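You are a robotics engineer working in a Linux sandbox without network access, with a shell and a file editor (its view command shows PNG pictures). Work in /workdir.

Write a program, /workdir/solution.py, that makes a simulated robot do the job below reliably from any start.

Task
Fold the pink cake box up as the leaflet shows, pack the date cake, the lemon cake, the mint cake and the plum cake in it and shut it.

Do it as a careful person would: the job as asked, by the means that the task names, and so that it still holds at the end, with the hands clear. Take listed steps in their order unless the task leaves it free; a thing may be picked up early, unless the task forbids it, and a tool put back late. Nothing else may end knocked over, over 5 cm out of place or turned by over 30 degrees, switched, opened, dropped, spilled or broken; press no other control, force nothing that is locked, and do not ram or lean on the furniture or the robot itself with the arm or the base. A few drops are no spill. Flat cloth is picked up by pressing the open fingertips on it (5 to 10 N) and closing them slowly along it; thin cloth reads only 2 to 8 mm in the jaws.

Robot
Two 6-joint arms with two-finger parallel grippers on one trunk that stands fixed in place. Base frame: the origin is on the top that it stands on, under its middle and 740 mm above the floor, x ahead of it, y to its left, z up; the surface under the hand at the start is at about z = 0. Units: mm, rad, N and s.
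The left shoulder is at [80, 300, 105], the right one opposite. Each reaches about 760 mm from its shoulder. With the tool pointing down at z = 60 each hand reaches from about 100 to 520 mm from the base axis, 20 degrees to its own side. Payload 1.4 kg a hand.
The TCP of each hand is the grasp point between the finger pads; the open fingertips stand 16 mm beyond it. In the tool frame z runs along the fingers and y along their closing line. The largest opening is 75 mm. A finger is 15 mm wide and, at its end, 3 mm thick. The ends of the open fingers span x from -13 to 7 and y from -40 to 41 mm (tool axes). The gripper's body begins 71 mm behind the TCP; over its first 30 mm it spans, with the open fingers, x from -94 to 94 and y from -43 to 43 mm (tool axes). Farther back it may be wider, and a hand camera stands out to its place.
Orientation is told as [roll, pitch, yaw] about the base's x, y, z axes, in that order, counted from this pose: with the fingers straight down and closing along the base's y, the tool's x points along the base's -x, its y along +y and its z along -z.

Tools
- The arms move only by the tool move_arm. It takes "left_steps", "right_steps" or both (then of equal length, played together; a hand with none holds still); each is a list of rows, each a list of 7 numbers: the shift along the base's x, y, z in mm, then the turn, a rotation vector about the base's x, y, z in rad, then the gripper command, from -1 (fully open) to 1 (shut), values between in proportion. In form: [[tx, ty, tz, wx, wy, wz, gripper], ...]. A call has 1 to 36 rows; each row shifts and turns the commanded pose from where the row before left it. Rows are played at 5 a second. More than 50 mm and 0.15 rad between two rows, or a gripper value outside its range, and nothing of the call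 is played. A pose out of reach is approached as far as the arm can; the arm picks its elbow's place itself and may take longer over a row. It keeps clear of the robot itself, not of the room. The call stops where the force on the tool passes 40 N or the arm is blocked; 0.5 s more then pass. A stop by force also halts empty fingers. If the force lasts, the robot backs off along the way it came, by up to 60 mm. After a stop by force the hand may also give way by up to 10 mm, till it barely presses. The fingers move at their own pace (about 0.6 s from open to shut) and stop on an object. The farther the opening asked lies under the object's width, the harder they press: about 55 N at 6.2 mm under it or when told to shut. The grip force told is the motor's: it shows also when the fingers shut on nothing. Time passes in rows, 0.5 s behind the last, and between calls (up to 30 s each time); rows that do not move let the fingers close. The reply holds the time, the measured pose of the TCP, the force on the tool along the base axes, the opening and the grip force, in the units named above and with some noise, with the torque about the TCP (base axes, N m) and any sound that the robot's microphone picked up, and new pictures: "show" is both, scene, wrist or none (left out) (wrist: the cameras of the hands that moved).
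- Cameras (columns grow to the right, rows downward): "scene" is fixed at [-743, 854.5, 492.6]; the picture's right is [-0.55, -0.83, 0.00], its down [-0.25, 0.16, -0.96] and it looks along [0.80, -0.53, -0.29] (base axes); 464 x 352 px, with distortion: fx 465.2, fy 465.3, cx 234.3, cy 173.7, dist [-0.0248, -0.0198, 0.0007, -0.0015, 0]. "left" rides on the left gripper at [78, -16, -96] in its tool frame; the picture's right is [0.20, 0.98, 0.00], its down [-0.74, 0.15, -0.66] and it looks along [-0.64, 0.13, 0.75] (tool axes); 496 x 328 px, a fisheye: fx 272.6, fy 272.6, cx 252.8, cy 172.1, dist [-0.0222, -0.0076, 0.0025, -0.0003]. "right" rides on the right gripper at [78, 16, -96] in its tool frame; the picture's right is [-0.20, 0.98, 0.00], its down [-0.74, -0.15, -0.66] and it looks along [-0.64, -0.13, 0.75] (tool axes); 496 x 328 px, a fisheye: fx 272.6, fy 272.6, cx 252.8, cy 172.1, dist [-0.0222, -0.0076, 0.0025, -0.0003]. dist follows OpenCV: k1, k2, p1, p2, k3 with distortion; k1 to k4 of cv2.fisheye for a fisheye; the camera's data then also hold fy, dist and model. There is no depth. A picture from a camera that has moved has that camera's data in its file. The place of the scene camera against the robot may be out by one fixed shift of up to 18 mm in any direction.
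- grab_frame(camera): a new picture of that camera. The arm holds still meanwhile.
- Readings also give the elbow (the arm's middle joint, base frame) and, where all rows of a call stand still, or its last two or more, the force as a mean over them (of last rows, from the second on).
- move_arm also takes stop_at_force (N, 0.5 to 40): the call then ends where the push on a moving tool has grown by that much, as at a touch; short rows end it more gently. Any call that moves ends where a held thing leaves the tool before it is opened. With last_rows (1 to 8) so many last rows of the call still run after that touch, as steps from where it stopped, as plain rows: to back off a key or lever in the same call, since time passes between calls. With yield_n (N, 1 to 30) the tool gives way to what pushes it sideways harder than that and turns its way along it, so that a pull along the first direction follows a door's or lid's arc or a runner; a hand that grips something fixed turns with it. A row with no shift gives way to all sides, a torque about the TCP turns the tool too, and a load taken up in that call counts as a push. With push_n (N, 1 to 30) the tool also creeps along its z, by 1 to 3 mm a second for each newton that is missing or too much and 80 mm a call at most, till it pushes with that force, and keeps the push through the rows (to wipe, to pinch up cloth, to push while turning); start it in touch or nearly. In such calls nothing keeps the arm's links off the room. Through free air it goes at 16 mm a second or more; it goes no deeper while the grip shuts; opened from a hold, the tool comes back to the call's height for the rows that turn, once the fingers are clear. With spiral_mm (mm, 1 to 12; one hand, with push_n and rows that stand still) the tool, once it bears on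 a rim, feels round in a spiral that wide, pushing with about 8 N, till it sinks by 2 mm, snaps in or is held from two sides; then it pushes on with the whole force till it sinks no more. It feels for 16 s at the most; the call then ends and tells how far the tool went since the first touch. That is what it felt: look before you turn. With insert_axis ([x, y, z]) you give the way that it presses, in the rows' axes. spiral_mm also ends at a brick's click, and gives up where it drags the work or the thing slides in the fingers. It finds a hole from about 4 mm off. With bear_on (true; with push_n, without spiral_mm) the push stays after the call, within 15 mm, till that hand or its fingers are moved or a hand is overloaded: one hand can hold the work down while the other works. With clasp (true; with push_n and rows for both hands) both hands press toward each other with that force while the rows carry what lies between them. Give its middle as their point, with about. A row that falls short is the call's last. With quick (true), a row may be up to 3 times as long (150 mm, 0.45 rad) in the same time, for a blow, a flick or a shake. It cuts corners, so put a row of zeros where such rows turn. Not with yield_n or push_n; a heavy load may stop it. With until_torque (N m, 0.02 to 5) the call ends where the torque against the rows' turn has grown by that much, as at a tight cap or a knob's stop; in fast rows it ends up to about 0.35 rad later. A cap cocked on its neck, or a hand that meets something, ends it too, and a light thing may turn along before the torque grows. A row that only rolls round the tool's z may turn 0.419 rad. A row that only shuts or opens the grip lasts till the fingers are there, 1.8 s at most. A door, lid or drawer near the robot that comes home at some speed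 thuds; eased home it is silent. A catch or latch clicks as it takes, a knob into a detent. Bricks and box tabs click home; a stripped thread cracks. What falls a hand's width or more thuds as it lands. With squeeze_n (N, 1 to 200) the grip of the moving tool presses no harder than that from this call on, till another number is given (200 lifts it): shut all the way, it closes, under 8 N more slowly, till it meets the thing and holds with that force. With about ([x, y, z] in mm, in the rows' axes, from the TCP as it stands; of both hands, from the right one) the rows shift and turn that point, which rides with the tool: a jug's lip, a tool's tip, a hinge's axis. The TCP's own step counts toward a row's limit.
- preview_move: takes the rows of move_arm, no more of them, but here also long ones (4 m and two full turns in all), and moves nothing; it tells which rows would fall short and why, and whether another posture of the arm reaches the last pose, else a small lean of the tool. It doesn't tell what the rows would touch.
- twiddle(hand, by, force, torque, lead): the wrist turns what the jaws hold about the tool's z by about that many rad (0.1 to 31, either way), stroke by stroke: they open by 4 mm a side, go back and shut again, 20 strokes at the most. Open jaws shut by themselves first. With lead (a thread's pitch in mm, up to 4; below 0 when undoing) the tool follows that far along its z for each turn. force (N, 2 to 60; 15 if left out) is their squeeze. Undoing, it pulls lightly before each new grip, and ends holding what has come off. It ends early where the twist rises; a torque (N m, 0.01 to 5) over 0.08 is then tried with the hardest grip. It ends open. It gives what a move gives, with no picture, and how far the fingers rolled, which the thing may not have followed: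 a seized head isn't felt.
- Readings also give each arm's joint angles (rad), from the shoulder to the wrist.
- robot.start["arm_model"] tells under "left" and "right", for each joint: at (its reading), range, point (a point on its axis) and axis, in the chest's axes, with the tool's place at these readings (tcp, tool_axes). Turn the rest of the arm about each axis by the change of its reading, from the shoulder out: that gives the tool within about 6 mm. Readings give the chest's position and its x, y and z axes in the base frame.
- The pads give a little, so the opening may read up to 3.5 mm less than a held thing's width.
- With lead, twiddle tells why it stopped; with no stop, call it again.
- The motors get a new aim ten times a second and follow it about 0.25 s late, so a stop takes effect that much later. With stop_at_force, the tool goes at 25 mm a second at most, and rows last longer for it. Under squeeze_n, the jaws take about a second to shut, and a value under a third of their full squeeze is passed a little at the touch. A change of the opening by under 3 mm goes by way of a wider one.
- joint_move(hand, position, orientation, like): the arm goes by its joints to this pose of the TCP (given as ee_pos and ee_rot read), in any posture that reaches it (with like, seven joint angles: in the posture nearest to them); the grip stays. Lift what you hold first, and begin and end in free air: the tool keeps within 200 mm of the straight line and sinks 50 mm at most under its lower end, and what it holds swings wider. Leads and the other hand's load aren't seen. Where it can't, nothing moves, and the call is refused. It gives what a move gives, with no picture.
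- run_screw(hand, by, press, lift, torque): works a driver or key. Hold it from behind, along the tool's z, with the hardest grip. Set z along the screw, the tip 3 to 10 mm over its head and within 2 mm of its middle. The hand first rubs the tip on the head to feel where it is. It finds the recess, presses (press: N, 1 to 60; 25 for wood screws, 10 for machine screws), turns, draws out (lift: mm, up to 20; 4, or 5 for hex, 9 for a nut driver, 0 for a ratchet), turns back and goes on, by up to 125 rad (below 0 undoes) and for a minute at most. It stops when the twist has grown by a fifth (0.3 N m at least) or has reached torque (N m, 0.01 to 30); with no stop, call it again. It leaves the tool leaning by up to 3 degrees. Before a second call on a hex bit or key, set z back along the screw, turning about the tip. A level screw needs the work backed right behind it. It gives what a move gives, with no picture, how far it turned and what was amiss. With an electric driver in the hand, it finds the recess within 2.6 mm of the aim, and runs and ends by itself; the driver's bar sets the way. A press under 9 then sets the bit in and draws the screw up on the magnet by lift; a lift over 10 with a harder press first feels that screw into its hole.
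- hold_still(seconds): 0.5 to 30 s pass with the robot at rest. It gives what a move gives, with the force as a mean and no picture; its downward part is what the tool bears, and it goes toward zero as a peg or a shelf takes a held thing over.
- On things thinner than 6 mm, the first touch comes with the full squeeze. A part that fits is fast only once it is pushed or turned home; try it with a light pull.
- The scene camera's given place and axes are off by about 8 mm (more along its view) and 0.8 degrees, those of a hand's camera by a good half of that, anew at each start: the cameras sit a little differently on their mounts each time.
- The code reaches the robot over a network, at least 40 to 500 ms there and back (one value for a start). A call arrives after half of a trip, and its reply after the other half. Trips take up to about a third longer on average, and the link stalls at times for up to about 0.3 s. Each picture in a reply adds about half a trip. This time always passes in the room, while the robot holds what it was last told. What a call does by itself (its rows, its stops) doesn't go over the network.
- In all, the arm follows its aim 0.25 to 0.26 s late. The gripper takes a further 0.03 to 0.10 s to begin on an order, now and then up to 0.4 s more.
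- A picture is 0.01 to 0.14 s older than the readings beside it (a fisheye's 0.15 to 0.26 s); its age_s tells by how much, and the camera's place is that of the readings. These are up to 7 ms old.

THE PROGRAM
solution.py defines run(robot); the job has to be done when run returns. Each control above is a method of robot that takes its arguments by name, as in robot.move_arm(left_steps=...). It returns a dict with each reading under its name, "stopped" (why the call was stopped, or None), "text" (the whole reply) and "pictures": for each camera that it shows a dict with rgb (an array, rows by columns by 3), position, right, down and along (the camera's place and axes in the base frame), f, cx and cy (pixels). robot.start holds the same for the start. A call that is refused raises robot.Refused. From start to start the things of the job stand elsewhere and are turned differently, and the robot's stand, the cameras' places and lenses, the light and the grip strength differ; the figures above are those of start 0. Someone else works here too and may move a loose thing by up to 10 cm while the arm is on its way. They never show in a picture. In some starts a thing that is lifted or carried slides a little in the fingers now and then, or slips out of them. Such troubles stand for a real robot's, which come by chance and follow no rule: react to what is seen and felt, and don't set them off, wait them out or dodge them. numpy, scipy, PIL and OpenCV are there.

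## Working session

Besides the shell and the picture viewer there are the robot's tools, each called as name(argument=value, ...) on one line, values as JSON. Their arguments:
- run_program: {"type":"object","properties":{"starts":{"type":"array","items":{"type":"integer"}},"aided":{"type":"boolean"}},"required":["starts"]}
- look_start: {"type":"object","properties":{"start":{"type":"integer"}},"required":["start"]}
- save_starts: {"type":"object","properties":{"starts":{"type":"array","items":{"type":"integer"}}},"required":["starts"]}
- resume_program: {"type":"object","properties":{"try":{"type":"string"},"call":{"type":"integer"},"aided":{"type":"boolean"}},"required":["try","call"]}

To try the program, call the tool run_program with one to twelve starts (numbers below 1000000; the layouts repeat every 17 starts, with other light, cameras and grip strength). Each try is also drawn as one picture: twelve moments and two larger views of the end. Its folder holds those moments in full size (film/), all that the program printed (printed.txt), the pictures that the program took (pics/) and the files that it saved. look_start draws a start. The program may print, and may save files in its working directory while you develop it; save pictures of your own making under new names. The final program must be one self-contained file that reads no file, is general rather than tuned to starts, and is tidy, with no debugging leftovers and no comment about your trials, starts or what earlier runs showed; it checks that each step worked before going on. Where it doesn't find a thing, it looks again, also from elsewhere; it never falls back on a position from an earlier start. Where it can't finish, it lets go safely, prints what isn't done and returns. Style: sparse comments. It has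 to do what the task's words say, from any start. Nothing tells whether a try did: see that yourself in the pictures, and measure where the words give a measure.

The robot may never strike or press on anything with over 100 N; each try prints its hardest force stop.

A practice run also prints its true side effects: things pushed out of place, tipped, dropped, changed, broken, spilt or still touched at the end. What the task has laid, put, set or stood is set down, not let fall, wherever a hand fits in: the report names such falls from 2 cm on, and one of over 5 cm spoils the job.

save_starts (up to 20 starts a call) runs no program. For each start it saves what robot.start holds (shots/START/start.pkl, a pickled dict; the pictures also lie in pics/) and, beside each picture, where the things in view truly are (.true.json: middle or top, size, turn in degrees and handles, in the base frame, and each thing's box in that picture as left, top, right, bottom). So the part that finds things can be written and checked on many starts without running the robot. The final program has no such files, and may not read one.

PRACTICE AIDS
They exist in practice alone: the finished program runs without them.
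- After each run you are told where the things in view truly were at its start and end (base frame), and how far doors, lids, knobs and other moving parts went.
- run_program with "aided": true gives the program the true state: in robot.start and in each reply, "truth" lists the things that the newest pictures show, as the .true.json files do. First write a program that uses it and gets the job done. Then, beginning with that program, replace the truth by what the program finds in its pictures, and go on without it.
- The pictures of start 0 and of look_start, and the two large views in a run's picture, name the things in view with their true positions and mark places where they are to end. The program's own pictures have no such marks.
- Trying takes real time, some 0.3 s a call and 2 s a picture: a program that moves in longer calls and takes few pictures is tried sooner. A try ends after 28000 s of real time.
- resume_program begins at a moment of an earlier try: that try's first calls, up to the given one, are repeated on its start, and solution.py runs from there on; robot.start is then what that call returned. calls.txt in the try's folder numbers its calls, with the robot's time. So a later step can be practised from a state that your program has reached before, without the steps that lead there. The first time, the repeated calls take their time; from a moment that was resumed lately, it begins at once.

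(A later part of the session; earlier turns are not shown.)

```bash
cd /workdir && cat src/job.py
```

```text
# crease: the angle that it must keep, how far it is bent for that at first and at most
BENDS = {'side+': (76, 133, 138), 'side-': (76, 133, 138), 'wing+': (88, 153, 166), 'wing-': (88, 153, 166), 'tuck': (66, 126, 136)}
TRAY = 'front', 'top', 'inner', 'side+', 'side-', 'fear+', 'fear-'


class Job(Survey):
    """Each step does one piece of its work and looks at the result; it returns True once nothing is left to do."""

    def __init__(self, robot):
        super().__init__(robot)
        self.tops, self.packed = {name: top for name, (_, top, _) in BENDS.items()}, {}
        self.rounds, self.draws, self.raised = 0, 0, False
        ears = 'fear+', 'fear-', 'bear+', 'bear-'
        self.steps = [(what, step, name) for what, step, names in (
            ('folding the sides up', Job.fold_flap, ('side+', 'side-')), ('folding the ears in', Job.fold_ear, ears),
            ('rolling the front wall in', Job.fold_front, ('front',)), ("folding the lid's wings and flap up", Job.fold_flap, ('wing+', 'wing-', 'tuck')),
            ('raising the back wall', Job.fold_back, ('back',)), ('packing the cakes', Job.pack, (1, 2, 3, 4)),
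            ('shutting the lid', Job.shut, ('lid',))) for name in names]

    def work(self):
        while self.steps:
            self.achieve(*self.steps[0][1:])
            del self.steps[0]

    def achieve(self, step, name):
        trouble, self.setbacks = None, 0
        for self.rounds in range(10):
            try:
                if trouble:
                    self.recover(name)
                    trouble = None
                if step(self, name):
                    return
                self.setbacks += self.rounds > 0
            except Trouble as error:
                trouble, self.setbacks = error, self.setbacks + 1
        raise trouble or Trouble('the card does not stay as it is folded')

    def withdraw(self):
        """Lets go of everything and lifts both hands clear."""
        for arm in sorted(self.arms.values(), key=lambda arm: arm is self.holding):
            arm.laden = False
            self.retreat(arm, 0 if arm.opening < 1 else min(arm.opening + 25, WIDE))
        self.holding = None
        for arm in self.arms.values():
            with suppress(Trouble):
                self.park(arm)

    def recover(self, name):
        self.withdraw()
        names = [name] if name in PANELS and name not in self.belief.fixed else []
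        self.after(self.arms[nearer_side(self.B[:3, 3])], 15, **{name: (self.angles[name], 25) for name in names})

    def after(self, arm, shift=4, **expected):
        """Looks at what a piece of work has done; expected: crease -> (angle, doubt)."""
        self.belief.suspect()
        self.belief.stir(shift, creases=2)
        for name, (angle, doubt) in expected.items():
            self.belief.expect(name, angle, doubt)
        return self.see(arm, *[name for name in expected if expected[name][1] > 8])

    def nudge(self, arm, H, down, against):
        """Brings a pad against a flat panel's edge; returns the crease's frame as the finger has felt it."""
        self.approach(arm, down.placed(H))
        arm.follow(down.placed(H))
        H = pose(np.clip(arm.miss[2], -8, 8) * Z) @ H
        arm.follow(against.placed(H))
        return pose(np.clip(arm.miss, -8, 8)) @ H

    def pry(self, name):
        w, middle, _ = FLAPS[name]
        arm, (R, push) = self.begin(pry_task(name, self.angles))
        start = self.B
        for _ in range(3):
            H = self.nudge(arm, self.B @ crease(name, middle), *nudge_way(w, R, push))
            arm.follow(pry_way(w, R, push).placed(H))
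            self.after(arm, **{name: (20, 20)}, **({'top': (8, 10)} if name == 'front' else {}))
            if self.gapes(name) or apart(start, self.B, 150) > 25:
                break

    def gapes(self, name):
        if name == 'front':
            return front_edge(*self.front_state())[2] > 28 or self.front_state()[1] > 60
        return FLAPS[name][0] * np.sin(min(self.angles[name], 90) * DEG) > 17

    def sweep(self, name, top):
        w, middle, _ = FLAPS[name]
        arm, R = self.begin(sweep_task(name, self.angles, top))
        H = self.B @ crease(name, middle)
        (stages, back), extra = sweep_way(w, R, self.angles[name], top), 0
        for stage in stages:
            arm.follow(stage.placed(H, extra))
            extra = extra + arm.settle()
        self.robot.hold_still(seconds=6)
        arm.follow(back.placed(H))
        ears = {ear: (self.angles[ear] - 3, 8) for ear in PANELS if PANELS[ear][0] == name}
        self.after(arm, **{name: (0.6 * top, 20)}, **ears)

    def fold_flap(self, name):
        least, _, most = BENDS[name]
        if self.angles[name] >= least - self.setbacks:
            return True
        if not self.gapes(name):
            self.pry(name)
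        if self.gapes(name):
            self.sweep(name, self.tops[name])
            if self.angles[name] > least - 25:
                self.tops[name] = min(self.tops[name] + np.clip((least + 4 - self.angles[name]) / 0.6, 0, 18), most)

    def fold_ear(self, name):
        side = PANELS[name][0]
        if self.angles[name] > (60 if name[0] == 'f' else 87) - self.setbacks:
            return True
        arm, style = self.begin(ear_task(name, self.angles))
        there, back = ear_way(name, *style)
        self.insist(arm, there.placed(self.B), squeeze_n=28)
        self.robot.hold_still(seconds=5)
        self.insist(arm, back.placed(self.B))
        self.after(arm, 10, **{name: (0.58 * style[2], 20), side: (self.angles[side], 6)})

    def front_state(self):
        return self.angles['front'], self.angles['top'] + self.angles['inner']

    def fold_front(self, name):
        front, bend = self.front_state()
        if front > 75 and bend > 150:
            if sum(arm.clicks for arm in self.arms.values()) < 2:
                arm, R = self.begin(seat_task(self.angles))
                arm.follow(seat_way(R).placed(self.B @ crease(name)))
            for part in TRAY:
                self.belief.expect(part, 90, 0.5)
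            return True
        if not self.gapes(name):
            self.pry(name)
        if self.gapes(name):
            self.roll_front()

    def roll_front(self):
        front, bend = self.front_state()
        broken = all(self.front_state() > BROKEN - self.setbacks)

        def whole(*style):
            first = [roll_way(*style, front, bend)] if broken else [crimp_way(*style, front, bend), roll_way(*style, 35, 38)]
            return joined(*first, *fork_way(*style), seat_way(lean(0, *style)))

        arm, style = self.begin(front_task(whole, self.angles, ('base', 'lid') if broken else ('base',)))
        if not broken:
            self.insist(arm, crimp_way(*style, front, bend).placed(self.B @ crease('front')), squeeze_n=28)
            self.after(arm, front=(35, 12), top=(38, 15))
            if any(self.front_state() < BROKEN):
                return
            self.approach(arm, roll_way(*style, *self.front_state()).placed(self.B @ crease('front')))
        H = self.B @ crease('front')
        roll = roll_way(*style, *self.front_state())
        for part, sprung in ('front', 50), ('top', 55), ('inner', 20):
            self.belief.expect(part, sprung, 20)
        self.insist(arm, roll.placed(H), squeeze_n=200)
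        self.robot.hold_still(seconds=30)
        for inward in 27, 32, 29:
            over, down = fork_way(*style, inward)
            self.insist(arm, over.placed(H))
            if arm.miss[2] < 5:
                self.insist(arm, down.placed(H))
                break
            self.insist(arm, roll[-2:-1].placed(H))
        if arm.tip()[2] > 27:
            raise Trouble('the jaws sit on the front wall')
        squeeze = 6 + 4 * (self.setbacks % 2)
        close, stroke, leave = pinch_way(*style, squeeze)
        self.insist(arm, close.placed(H))
        for _ in range(3):
            if arm.opening > 10.5:
                self.insist(arm, joined(down[-1:], close).placed(H))
        self.insist(arm, stroke.placed(H), squeeze_n=squeeze)
        self.insist(arm, leave.placed(H))
        self.insist(arm, seat_way(lean(0, *style), 6).placed(H), squeeze_n=200)
        self.belief.suspect(front=50, top=50, inner=55)
        self.after(arm, front=(90, 20), top=(90, 8), inner=(90, 20))

    def fold_back(self, name):
        if self.raised and self.closure > 42:
            return True
        if self.closure < 17:
            for wing in 'wing+', 'wing-':
                if self.angles[wing] < 83 and not self.rounds:
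                    self.sweep(wing, self.tops[wing])
            arm, style = self.begin(tilt_task(self.angles))
            (there, back), expected = tilt_way(*style), dict(back=(25, 12), lid=(0, 3))
        else:
            arm, style = self.begin(raise_task(self.angles))
            (there, back), expected, self.raised = raise_way(style, self.angles), dict(back=(45, 12), lid=(12, 8)), True
        self.insist(arm, there.placed(self.B), squeeze_n=200)
        self.robot.hold_still(seconds=7)
        self.insist(arm, back.placed(self.B))
        self.after(arm, 10, **expected)

    @property
    def cakes(self):
        return {name: self.B @ self.packed[name] if name in self.packed else self.room.cakes[name] for name in FLAVOURS}

    def glance(self, arm):
        """A new picture; if it should show the box and does not, the box is sought first."""
        sight = self.snap(arm)
        self.belief.stir(2)
        if self.belief.update(sight) < 0.45 and norm(apply(inv(self.B), arm.tip())[:2]) < 130:
            self.see(arm)
            return self.snap(arm)
        return sight

    def spot_cakes(self, arm, sought):
        """Notes where the cakes in a new picture lie; returns the sought one's pose as seen, or None."""
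        def search(name, reach):
            C, (share,) = locate(name, [sight], self.belief, seeds(self.cakes[name][:3, 3], reach, 10, (0, 45)), (6, 6, 3, 0.3))
            return share + 0.17 * (name == sought and reach == 30), turned_like(C, self.cakes[name])

        sight, found = self.glance(arm), {}
        camera = forward(arm.side, sight.q + self.belief.offsets(arm.side))[0] @ arm.seat
        for name, last in self.cakes.items():
            due = name not in self.packed and sight.shows(sight.view.project(apply(last, 30 * CORNERS), camera), 200).all()
            share, C = search(name, 30)
            if share < (0.55 if name == sought else 0.35 if due else -1):
                share, C = max((share, C), search(name, 350 if name == sought else 130), key=lambda find: find[0])
            if share > 0.35:
                found[name] = C
                self.note_cake(name, C, C[:3, 3] + CAKE * Z - camera[:3, 3])
        return found.get(sought)

    def note_cake(self, name, C, ray=-Z):
        inside = np.abs(apply(inv(self.B), C[:3, 3])[:2]).max() < 66
        support = CARD if inside else BOARD[2] * (self.room.from_board(C[:3, 3] * (1, 1, 0)) < 0)
        lies = C[2, 3] < support + 14
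        C = pose((support - C[2, 3]) * lies * (ray / ray[2] if inside else Z)) @ C
        for table in self.packed, self.room.cakes:
            table.pop(name, None)
        if inside and lies:
            self.packed[name] = inv(self.B) @ C
        else:
            self.room.cakes[name] = C

    def find_cake(self, name):
        """Looks for a cake where it was last, then elsewhere."""
        last, box, board = (T[:3, 3] for T in (self.cakes[name], self.B, self.room.board))
        for target in last, (box + last) / 2, box, board, *(last + 90 * ring(4)):
            arm = self.arms[nearer_side(target)]
            with suppress(Trouble):
                self.look_at(arm, target + CAKE * Z)
            if self.spot_cakes(arm, name) is not None:
                return
        raise Trouble(f'the {name} cake is not to be seen')

    def pack(self, count):
        astray = [name for name, C in self.packed.items() if under_flaps(C) > 2 * self.setbacks]
        if len(self.packed) >= count and not astray:
            return True
        self.let_go()
        name = min(astray or self.room.cakes, key=lambda name: min(norm(self.cakes[name][:3, 3] - foot) for foot in FOOT.values()))
        if self.rounds == 0 and count == 1 or self.setbacks > 1 and not astray:
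            self.find_cake(name)
            with suppress(Stuck):
                self.arrange(pack_task(self.room, self.angles))
        for _ in range(8):
            others = [T for other, T in self.cakes.items() if other != name]
            plan = plan_packing(self.room, self.cakes[name], others)
            if plan:
                return self.carry(name, *plan)
            self.bring_nearer(name, others)

    def bring_nearer(self, name, others):
        place = self.cakes[name][:3, 3]
        arm = self.arms[nearer_side(place)]
        way = self.draws < 5 and self.room.from_board(place) < 1 and plan_draw(self.room, arm.side)
        if way:
            self.draws += 1
            self.clear_for(arm.side, way)
            before = self.spot_board(arm, way)
            try:
                arm.follow(way.placed(before @ inv(self.room.board)))
            except Trouble:
                self.retreat(arm, 0)
            self.room.board = self.room.board @ inv(before) @ self.spot_board(arm, way)
        else:
            way = plan_shove(self.room, arm.side, self.cakes[name], others)
            if not way:
                raise Trouble(f'the {name} cake lies out of reach')
            shift = self.reach_for(arm, name, way)
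            if shift is None:
                return
            arm.follow(way.placed(pose(apply(shift, place) - place)))
        for loose in list(self.room.cakes):
            self.find_cake(loose)

    def spot_board(self, arm, way):
        self.approach(arm, way)
        places = seeds(self.room.board[:3, 3], 50, 10, heading(self.room.board) / DEG + np.arange(-24, 25, 6))
        return locate('board', [self.snap(arm)], self.belief, places, (6, 6, 0, 0.05))[0]

    def reach_for(self, arm, name, way):
        """Goes to where a way begins and looks; returns how the cake lies against the plan, or None if that is too far off."""
        planned = self.cakes[name]
        self.clear_for(arm.side, way)
        self.approach(arm, way)
        C = self.spot_cakes(arm, name)
        if C is None:
            self.find_cake(name)
        elif apart(C, planned, CAKE[0]) < 30:
            C[2, 3] = planned[2, 3] + np.clip(0.5 * (C[2, 3] - planned[2, 3]), -4, 4)
            if inverse(arm.side, C @ inv(planned) @ way.poses()[0])[1] > -0.06:
                return C @ inv(planned)

    def carry(self, name, side, place, pick, drop):
        arm, grasp, B = self.arms[side], inv(pick) @ self.cakes[name], self.B
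        above = [Way(points=[waypoint(lifted(side, T), 62 if name in self.packed else WIDE)]) for T in (pick, drop)]
        shift = self.reach_for(arm, name, joined(*above))
        if shift is None:
            return
        pick = shift @ pick
        tip, top = apply(pick, TIP), apply(lifted(side, pick), TIP)
        arm.follow(above[0][:].to((tip + top) / 2, R=pick[:3, :3]).to(tip, speed=8).to(opening=52).to(shut=True).to().to().to().to()[1:], squeeze_n=20)
        if not 46 < arm.opening < 62:
            raise Trouble(f'the {name} cake was missed')
        arm.laden = True
        try:
            arm.follow(Way(pick[:3, :3]).to(top, speed=12))
            self.approach(arm, above[1])
            sight, held = self.glance(arm), arm.T @ grasp
            if apart(B, self.B, 60) > 20:
                raise Trouble('the box has moved')
            seen, (share,) = locate(name, [sight], self.belief, seeds(held[:3, 3], 8, 8, [heading(held) / DEG]), (4, 4, 4, 0.05))
            slid = np.clip(seen[:3, 3] - held[:3, 3], -15, 15) * (share > 0.15)
            place, drop = (self.B @ inv(B) @ T for T in (place, pose(-slid) @ drop))
            outward = self.B[:3, :2] @ np.sign((inv(self.B) @ place)[:2, 3])
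            if not any(self.lower(arm, pose(aside * outward) @ drop) for aside in (0, 5, 9)):
                raise Trouble(f'something lies under the {name} cake')
            self.release(arm)
            self.note_cake(name, place)
        except Trouble:
            if arm.opening > 40 and arm.laden:
                arm.follow(Way(points=[waypoint(lifted(side, arm.T), 52)]))
                self.approach(arm, above[0])
                self.lower(arm, pick)
                self.release(arm)
            arm.laden = False
            self.retreat(arm, WIDE, 80)
        self.find_cake(name)

    @staticmethod
    def lower(arm, T):
        """Sets a held cake down; returns whether it got all the way."""
        tip = apply(T, TIP)
        arm.follow(Way(T[:3, :3], 52).to(tip + 25 * Z, speed=12).to(tip, 3 * T[2, 2] ** 3 * Z, speed=6).to())
        return arm.miss[2] < 9

    @staticmethod
    def release(arm):
        arm.laden = False
        top = apply(lifted(arm.side, tool_pose(arm.at)), TIP)
        arm.follow(Way(points=[arm.at]).to(opening=arm.opening + 7.5).to().to().to(top, speed=12)[1:])

    @property
    def closure(self):
        return self.angles['back'] + self.angles['lid']

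    def shut(self, name):
        """One hand brings the lid over and keeps it from springing back until it stays shut by itself."""
        plan = self.arrange(shut_task(self.angles))
        arm, style = self.arms[plan.side], plan.way.style
        self.clear_for(arm.side, plan.way.placed(self.B))
        waiting = plan.hold.placed(self.B)
        self.clear_for(arm.other.side, waiting)
        self.approach(arm.other, waiting)
        if not self.arrive(arm, plan.way):
            return
        ajar = self.closure < 167
        arm.follow(reach_behind(style, self.angles, 158 if ajar else self.closure).placed(self.B))
        self.holding, lag = arm, 0
        if ajar:
            self.after(arm.other, back=(89, 2), lid=(66, 6))
            lag = 158 - self.closure
            if lag > 18:
                raise Trouble('the lid sticks')
        for attempt in range(4):
            if self.closure > 167 or self.tuck_in(arm, style, lag, plan.hold.style, 114 + 4 * attempt):
                arm.follow(push_way(style, 0, 174 + lag, 180 + lag, 5.5).placed(self.B))
                self.robot.hold_still(seconds=12)
            felt = arm.tip()[2]
            arm.follow(push_way(style, 0, 160 + lag, 156 + lag).placed(self.B))
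            self.robot.hold_still(seconds=15)
            self.belief.suspect(lid=66, tuck=60)
            self.after(arm.other, lid=(90, 8), tuck=(85, 8))
            if self.closure > 175 - self.setbacks and 35 < felt < 58:
                self.withdraw()
                return True
        raise Trouble('the flap does not stay in')

    def tuck_in(self, arm, style, lag, grip, pinch):
        """The other hand leads the lid's flap in behind the front wall; returns whether it is there."""
        guide = arm.other
        over, down, leave = (way.placed(self.B) for way in guide_way(grip, self.closure - 90, self.angles['tuck'], pinch))
        self.approach(guide, over)
        self.insist(guide, joined(over, down), squeeze_n=20)
        if guide.miss[2] < 10:
            arm.follow(push_way(style, 0, 164 + lag, 173 + lag, 4).placed(self.B))
        self.insist(guide, leave)
        self.belief.suspect(lid=78, tuck=62)
        self.belief.suspect(lid=66)
        self.after(guide, lid=(84, 8), tuck=(93, 8))
        return self.closure > 168 and self.angles['tuck'] > 78
```

```bash
cd /workdir && cat src/ways.py
```

```text
SPRING, TORQUE = 2.6, 190.0
# name: width, middle along the crease, push on its edge (N)
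FLAPS = {'side+': (48, 0, 14.5), 'side-': (48, 0, 14.5), 'front': (99, 0, 10), 'wing+': (38.5, -14, 14.5), 'wing-': (38.5, 14, 14.5), 'tuck': (40, 0, 14.5)}


def lean(t, flip, pitch=0):
    """In a crease's frame: the jaws close across the crease, the fingers point inward by t and toward the camera's side by pitch."""
    return rot(-t * DEG * X) @ rot(np.pi * flip * Z) @ rot(pitch * DEG * Y) @ DOWN


def arc(a):
    return vec(0, np.cos(a * DEG), np.sin(a * DEG)), vec(0, -np.sin(a * DEG), np.cos(a * DEG))


def corner_drop(pitch):
    return 5.4 * abs(np.sin(pitch * DEG))


def half_tip(R, direction):
    return np.abs(direction @ R) @ (5.4, 2, 0)


EDGE_TURNS = [(lean(t, flip, pitch), cost + (t != -7) * 2) for t, flip in product((-7, -2, -13), (0, 1))
              for pitch, cost in ((0, 0), (-15, 0), (-30, 2), (12, 1), (25, 5))]


def nudge_way(w, R, push):
    """The shut fingers come down on the table beside a flat panel; then their overhanging flank presses on its edge."""
    low = half_tip(R, Z) * Z
    down = Way(R).to((0, w + 15, 70)).to((0, w + 15, 20)).to((w + 14) * Y + low, -2 * Z, speed=6)
    return down, down[-1:].to(w * Y + low, (0, -3, -2), speed=8).to((w + 3) * Y + low, (0, -push / 2, -2)).to(force=(0, -push, -2))[1:]


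def pry_way(w, R, push):
    """Friction takes the edge up with the rising fingers until the push on it makes the crease give."""
    foot = vec(0, w + 3, half_tip(R, Z))
    if w > 60:
        way = Way(R).to(foot + 0.7 * w * Z, -push * Y, speed=3).to((0, 10, 0.75 * w), -3 * Y, speed=12).to(force=-3 * Y).to(force=-3 * Y)
    else:
        way = Way(R).to(foot + 0.4 * w * Z, -push * Y, speed=2.5).to(foot + 0.58 * w * Z, -push * Y, speed=1.5).to(force=-push * Y).to(force=-push * Y)
    return way.to((0, w, 0.7 * w), speed=30).to((0, w + 15, 70))


def sweep_way(w, R, start, top):
    """The shut fingers wedge under a raised panel, push it past upright and press it down, stage by stage; then they let it rise."""
    def behind(a, strain):
        out, up = arc(max(a, 85))
        p = w * arc(a)[0] - (13 + max(70 - a, 0) / 8) * out - (1.5 + half_tip(R, up)) * up + 1.5 * Z
        return np.maximum(p, (0, -w, 2 + half_tip(R, Z))), min(SPRING * strain, TORQUE) * w / 48 / (w - 13) * up

    first = behind(start, 0)[0] + 14 * Y
    stages, back = [Way(R).to(first * Y + (w + 20) * Z).to(first, speed=20), Way(R), Way(R)], Way(R)
    for way, low, high in zip(stages, (start, 100, 50 + top / 2), (100, 50 + top / 2, top)):
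        for a in np.linspace(low, high, int((high - low) / 14) + 2)[1:]:
            way.to(*behind(a, a - start), speed=10)
    for strain in 45, 30, 15, 0:
        back.to(*behind(top - 64 + strain, strain), speed=15)
    return stages, back.to((0, 24, w + 25), speed=30)


def spots_on(name, inset=16, step=24):
    corners = np.array(PANELS[name][3])
    low, high = corners.min(0) + inset, corners.max(0) - inset
    xs, ys = (np.linspace(a, b, int((b - a) / step) + 1) for a, b in zip(low, high))
    return np.array([(x, y, CARD) for x in xs for y in ys])


def flap_spots(name, asides):
    spots = np.array([(aside, -inward, CARD) for aside in asides for inward in (25, 45, 65, 85, 105)])
    return apply(crease(name, FLAPS[name][1]), spots), np.abs(spots[:, 0]) / 15


def pry_task(name, angles):
    w, middle, push = FLAPS[name]
    H = crease(name, middle)
    ways = [joined(*nudge_way(w, R, share * push), pry_way(w, R, share * push)).placed(H).offered((R, share * push), cost + 30 * (1 - share))
            for R, cost in EDGE_TURNS for share in (1, 0.85)]
    spots, costs = flap_spots(name, [0])
    return Task(clear_ways(ways, angles, carried(name)), [dict(angles, **{name: 45})], spots, push * (0.45 * H[:3, 1] - 1.3 * Z), costs)


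def sweep_task(name, angles, top):
    w, middle, _ = FLAPS[name]
    H = crease(name, middle)
    ways = []
    for t, pitch, roll in product((15, 30), (0, 20, -20), (0, 90, 180)):
        R = rot(-t * DEG * X) @ rot(pitch * DEG * Y) @ rot(roll * DEG * Z) @ DOWN
        ways.append(joined(*sweep_way(w, R, angles[name], top)[0]).placed(H).offered(R, abs(pitch) / 10 + (roll != 90) * (45 - t) / 10))
    spots, costs = flap_spots(name, range(-50, 51, 25))
    return Task(clear_ways(ways, angles, carried(name)), [dict(angles, **{name: a}) for a in (45, 90, top)], spots, 2 * H[:3, 1] - 14 * Z, costs)


def clear_ways(ways, angles, touched):
    """Those ways that keep the hand off the raised panels that it is not to touch."""
    names, kept = [name for name in raised_panels(angles) if name not in touched], []
    for way in ways:
        gap = (from_panels(hand_spheres(way.poses(), way.openings()), angles, names) - RADII[:-10]).min()
        if gap > -2:
            kept.append(way.offered(way.style, way.cost + max(8 - gap, 0)))
    return kept


def ear_way(name, flip, start, top):
    """The jaws take an ear from above and turn it, which leaves its side upright; then they lead it back and let go."""
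    def turn(way, first, last, upright=86):
        for a in np.linspace(first, last, int(abs(last - first) / 14) + 2):
            T = panel_frames({name: a, PANELS[name][0]: upright})[name] @ grip
            way.to(T[:3, 3], R=T[:3, :3], speed=10)
        return way

    (x, y), out = PANELS[name][1:3]
    grip = pose((x + 38 * out[0], np.sign(y) * 110, CARD / 2), frame(-np.sign(y) * Y, (1 - 2 * flip) * Z))
    there = turn(Way(None, 3).to(shut=True), start, top + 3)[1:]
    back = turn(there[-1:], top, max(top - 60, top / 2), 89)[1:]
    first = there.points[0]
    way = Way(first['R'], 56).to(first['p'] + 55 * Z).to(first['p'], speed=15).to(opening=3).to(shut=True).to().to().to()
    return joined(way, there), back.to(opening=30, shut=False).to().to(back.last['p'] + 55 * Z, speed=20)


# The front ears are to spring against the front wall, or the inner wall would drag them along
EAR_BEND = {'f': 122, 'b': 160}


def ear_task(name, angles):
    now, goal = angles[name], EAR_BEND[name[0]]
    styles = [(flip, now + ahead, top) for flip, ahead, top in product((0, 1), (0, 10 + 12 * (now > 30)), (goal, 125, 100, 75, 50)) if 2 * now + 40 < top < goal or top == goal]
    ways = [joined(*ear_way(name, *style)).offered(style, (style[2] < goal) * (9 - style[2] / 30) + (style[1] - now) / 12) for style in styles]
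    spots = np.vstack([spots_on(panel, 22, 30) for panel in ('base', 'lid', 'back', 'front', 'inner') if panel not in raised_panels(angles)])
    lever = norm(spots - vec(*PANELS[name][1], CARD))
    return Task(clear_ways(ways, angles, (name, 'side' + name[-1])), [angles, dict(angles, **{name: 140})], spots[lever > 100], -14 * Z)


# The front wall's foot and top roll in easily once they keep these angles
BROKEN = vec(9, 26)


def front_edge(front, bend):
    """The inner wall's edge in the front crease's frame."""
    return 1.5 * Z + 47.5 * arc(front)[0] + 7.5 * arc(front + min(bend, 95))[0] + 44 * arc(front + bend)[0]


def crimp_way(flip, pitch, front, bend, depth=24):
    """The jaws draw the inner wall upright, take it and lead it outward or inward, to break whichever crease is still stiff."""
    def held(a, tilt, pull):
        p = front_edge(a, 90 + tilt - a) - depth * arc(90 + tilt)[0] + corner_drop(pitch) * Z
        return way.to(p, -pull * arc(a)[1] - 2 * max(pull, 0) * arc(a)[0], R=lean(-tilt, flip, pitch), speed=10)

    if bend > BROKEN[1]:
        states, taken, leads = [(front, b) for b in range(int(bend) + 15, 76, 15)], front, ((25, 4, -3), (50, 8, -3), (70, 10, -3), (70, 10, -3), (42, 4, 0))
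    else:
        states, taken, leads = [(a, max(bend, 14)) for a in range(int(front) + 10, 65, 15)], 90 - max(bend, 14), ((62, 3, 3), (48, 6, 4), *[(34, 8, 5)] * 3, (48, -6, 0))
    lowest = vec(0, 0, 4 + corner_drop(pitch))
    first = np.maximum(front_edge(front, bend) + 14 * Y - 18 * Z, lowest)
    way = Way(lean(0, flip, pitch), 62, 1 - 2 * flip).to(first + 50 * Z).to(first, speed=20)
    for state in states:
        way.to(np.maximum(front_edge(*state) - 20 * Z, lowest), -2 * Y, speed=12)
    held(taken, 0, -3).to(force=-2 * Y, opening=3).to(force=-2 * Y, shut=True).to().to()
    for lead in leads:
        held(*lead)
    return way.to().to(finger=0, opening=40, shut=False).to().to(way.last['p'] + 50 * Z, speed=25)


def roll_way(flip, pitch, front, bend, depth=24):
    """The inner finger leads the inner wall over and presses it down on the ears."""
    def behind(front, bend):
        out, up = arc(max(front + bend, 85))
        return np.maximum(front_edge(front, bend) - depth * out - 2 * up + 3 * Y + low, (0, -99, 6))

    low = corner_drop(pitch) * Z
    first = behind(front, bend) + 16 * Y
    way = Way(lean(15, flip, pitch), 50, 2 * flip - 1).to(first + 45 * Z).to(first, speed=20)
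    for a in np.linspace(front, 86, 4)[1:]:
        way.to(behind(a, bend + 0.3 * (a - front)), -2 * Y, speed=12)
    for y, z, pull, press, opening in (-25, 61, -2, 2, 56), (-24, 52, -1, 6, 52), (-16, 50, 2, 8, 37):
        way.to(vec(0, y, z) + low, (0, pull, -press), R=lean(22, flip, pitch), opening=opening, speed=6)
    return way


def fork_way(flip, pitch, inward=27):
    """The outer finger sets the front wall upright; then the half open jaws go down over both walls as far as the floor."""
    way = Way(lean(22, flip, pitch), inward + 3, 2 * flip - 1).to((0, -inward, 54), (0, -3, -3), speed=6).to(force=(0, -3, -3))
    way.to((0, -inward, 46), -12 * Z, R=lean(18, flip, pitch), opening=inward + 7).to((0, 1 - inward, 35), -11 * Z, R=lean(10, flip, pitch))
    return way, way[-1:].to((0, -24, 8), -7 * Z, R=lean(0, flip, pitch), opening=27).to((0, -23, 6), -7 * Z)[1:]


def pinch_way(flip, pitch, squeeze):
    """The jaws close the double wall; then, with a light grip, they stroke the tabs into their slots; then they press the ridge."""
    R, floor = lean(0, flip, pitch), vec(0, -4, 4 + corner_drop(pitch))
    close = Way(R, 27).to(floor + vec(0, -7, 11)).to().to(floor + 11 * Z, shut=True, opening=9, speed=4).to().to()
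    stroke = close[-1:].to().to(floor, -2.35 * squeeze * Z, speed=3).to(force=-2.35 * squeeze * Z)
    leave = Way(R, 30).to(floor, -6 * Z).to(force=-3 * Z).to(floor + 75 * Z, speed=20)
    return close, stroke, leave


def seat_way(R, opening=0):
    top = vec(0, -5, 50)
    way = Way(R, opening).to(top + 35 * Z).to(top + 8 * Z).to(top, -4 * Z, speed=5)
    return way.to(force=-24 * Z).to(force=-24 * Z).to().to(top + 35 * Z, speed=20)


def seat_task(angles):
    turns = [(rot(t * DEG * X) @ rot(pitch * DEG * Y) @ rot(roll * DEG * Z) @ DOWN, (abs(t) + abs(pitch)) / 6) for t, pitch, roll in product((0, 12, -12), (0, 15, -15), (90, 270))]
    return Task([seat_way(R).placed(crease('front')).offered(R, cost) for R, cost in turns], [angles])


def front_task(make, angles, panels):
    H = crease('front')
    ways = [make(flip, pitch).placed(H).offered((flip, pitch), abs(pitch + 10) / 10)
            for flip in (0, 1) for pitch in (0, 15, 30, -15, -30)]
    spots = np.vstack([spots_on(panel, 30, 25) for panel in panels])
    return Task(clear_ways(ways, angles, ('front', 'top', 'inner', 'fear+', 'fear-')), [angles, dict(angles, front=90, top=90, inner=0)],
                spots, 2 * X - 16 * Z, np.abs(spots[:, 1]) / 20 + np.clip(-spots[:, 0], 0, 90) / 15)


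def wall_grip(name, along, t, flip, pitch):
    """The fingertips' pose when the jaws hold a raised wall from above."""
    return crease(name, along) @ pose((0, -4 * (name == 'front'), 25), lean(t, flip, pitch))


def tilt_way(grip, top):
    """The jaws take a wall and tilt the tray about the back wall's crease, which breaks it; then they set the tray down."""
    def turn(way, first, last):
        for a in np.linspace(first, last, 7):
            T = turn_about(vec(-86.5, 0, 1.5), -a * DEG * Y) @ grip
            way.to(T[:3, 3], R=rot(-min(a / 4, 3) * DEG * Y) @ T[:3, :3], speed=12)
        return way

    tip = grip[:3, 3]
    there = turn(Way(grip[:3, :3], 50).to(tip + 55 * Z).to(tip, speed=12).to(opening=12).to(shut=True).to().to().to(), 0, top)
    return there, turn(there[-1:], top, 0).to().to(opening=50, shut=False).to().to(tip + 55 * Z, speed=20)


def tilt_task(angles):
    places = ('front', 0), ('side+', -35), ('side-', 35)
    styles = [(wall_grip(*place, 0, flip, pitch), top) for place, flip, pitch, top in product(places, (0, 1), (0, 20, -20), (62, 50))]
    ways = [joined(*tilt_way(*style)).offered(style, (62 - style[1]) / 3) for style in styles]
    return Task(ways, [angles])


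def push_way(style, lid, first, last, force=0.0):
    """The shut fingers go along behind the lid while its angle and the back wall's together go from first to last.

    A lid that is bent already is pushed near its crease, so that its wings pass over the ears."""
    (bearing, tilts, roll), way = style, Way()
    contact = ((115, 160), (-268, -213)) if lid < 30 else ((150, 158), (-155, -213))
    for total in np.linspace(first, last, int(abs(last - first) / 10) + 2):
        F = panel_frames({'back': min(total - lid, 90), 'lid': max(total - 90, lid)})['lid']
        R = rot(bearing * DEG * Z) @ rot(-np.interp(total, (45, 160), tilts) * DEG * Y) @ rot(roll * DEG * Z) @ DOWN
        p = apply(F, vec(np.interp(total, *contact), np.interp(total, (40, 90), (-45, -15)) * np.sin(bearing * DEG), 0))
        sunk = half_tip(R, F[:3, 2]) + 35 * max(0.1 - R[:, 2] @ F[:3, 2], 0)
        way.to(p - sunk * F[:3, 2], force * F[:3, 2], R=R, speed=15)
    return way


def reach_behind(style, angles, last):
    way = push_way(style, angles['lid'], angles['back'] + angles['lid'] - 6, last, 0.8)
    first = way.points[0]
    return joined(Way(first['R']).to(first['p'] - 60 * first['R'][:, 2]), way)


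def raise_way(style, angles):
    back = push_way(style, angles['lid'], 120, 45)
    return reach_behind(style, angles, 120), back.to(back.last['p'] - 40 * back.last['R'][:, 2])


PUSHES = list(product((0, 30, -30, 55, -55, 80, -80), ((70, 45), (65, 20), (40, 15)), (0, 90, -90)))


def raise_task(angles):
    ways = [joined(*raise_way(style, angles)).offered(style, abs(style[0]) / 25) for style in PUSHES]
    spots = spots_on('base', 30, 22)
    return Task(ways, [angles, dict(angles, back=60), dict(angles, back=90), dict(angles, back=90, lid=30)], spots[spots[:, 0] < 50], -12 * Z)


def guide_way(style, lid=68, tuck=75, pinch=114):
    """The jaws go over the lid's edge, pinch its flap inward and take it down behind the front wall; then they let go and leave."""
    def across(way, lid, tuck, shift=(0, 0, 0), slack=0, **changes):
        F = panel_frames({'back': 90, 'lid': lid, 'tuck': tuck})
        upper, lower = apply(F['lid'], (inward - 297) * X), apply(F['tuck'], -325 * X)
        line = unit(upper - lower)
        R = crease('front')[:3, :3] @ lean(np.arcsin(line[2]) / DEG, flip, pitch)
        p = lower + corner_drop(pitch) * np.cross(Y, line) - 15 * R[1, 2] * Y + shift
        way.to(p, R=R, opening=min(norm(upper - lower) + slack, WIDE), **changes)

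    inward, flip, pitch = style
    over, down, leave = (Way(finger=1 - 2 * flip) for _ in range(3))
    across(over, 70, 75, 78 * X, 4)
    across(over, lid, tuck, (45, 0, 28), 4)
    across(over, lid, tuck, (7, 0, 9), 4, speed=15)
    across(over, lid + 1.5, tuck, force=-1.5 * Z, speed=4)
    for angle in (tuck + pinch) / 2, pinch, pinch, pinch:
        across(over, lid + 2, angle, force=-1.5 * Z)
    across(down, 81, pinch - 4, force=-2 * Z, speed=6)
    for _ in range(2):
        across(leave, 81, pinch - 4, 3 * Z, 10)
    across(leave, 81, pinch - 4, (16, 0, 42), 10, speed=10)
    across(leave, 70, 75, 78 * X, 4, speed=25)
    return over, down, leave


def shut_task(angles):
    ways = [reach_behind(style, angles, 180).to(force=-8 * Z).offered(style, abs(style[0]) / 25) for style in PUSHES]
    task = Task(ways, [angles, dict(angles, back=90)], vec(70, 0, 60)[None])
    for style in product((33, 25, 44), (0, 1), (-45, -30, -15, 0, 15, 28)):
        over, down, _ = guide_way(style)
        task.helpers.append(joined(over[:2], down).offered(style, abs(style[0] - 33) / 4 + abs(style[2] + 10) / 15))
    return task
```

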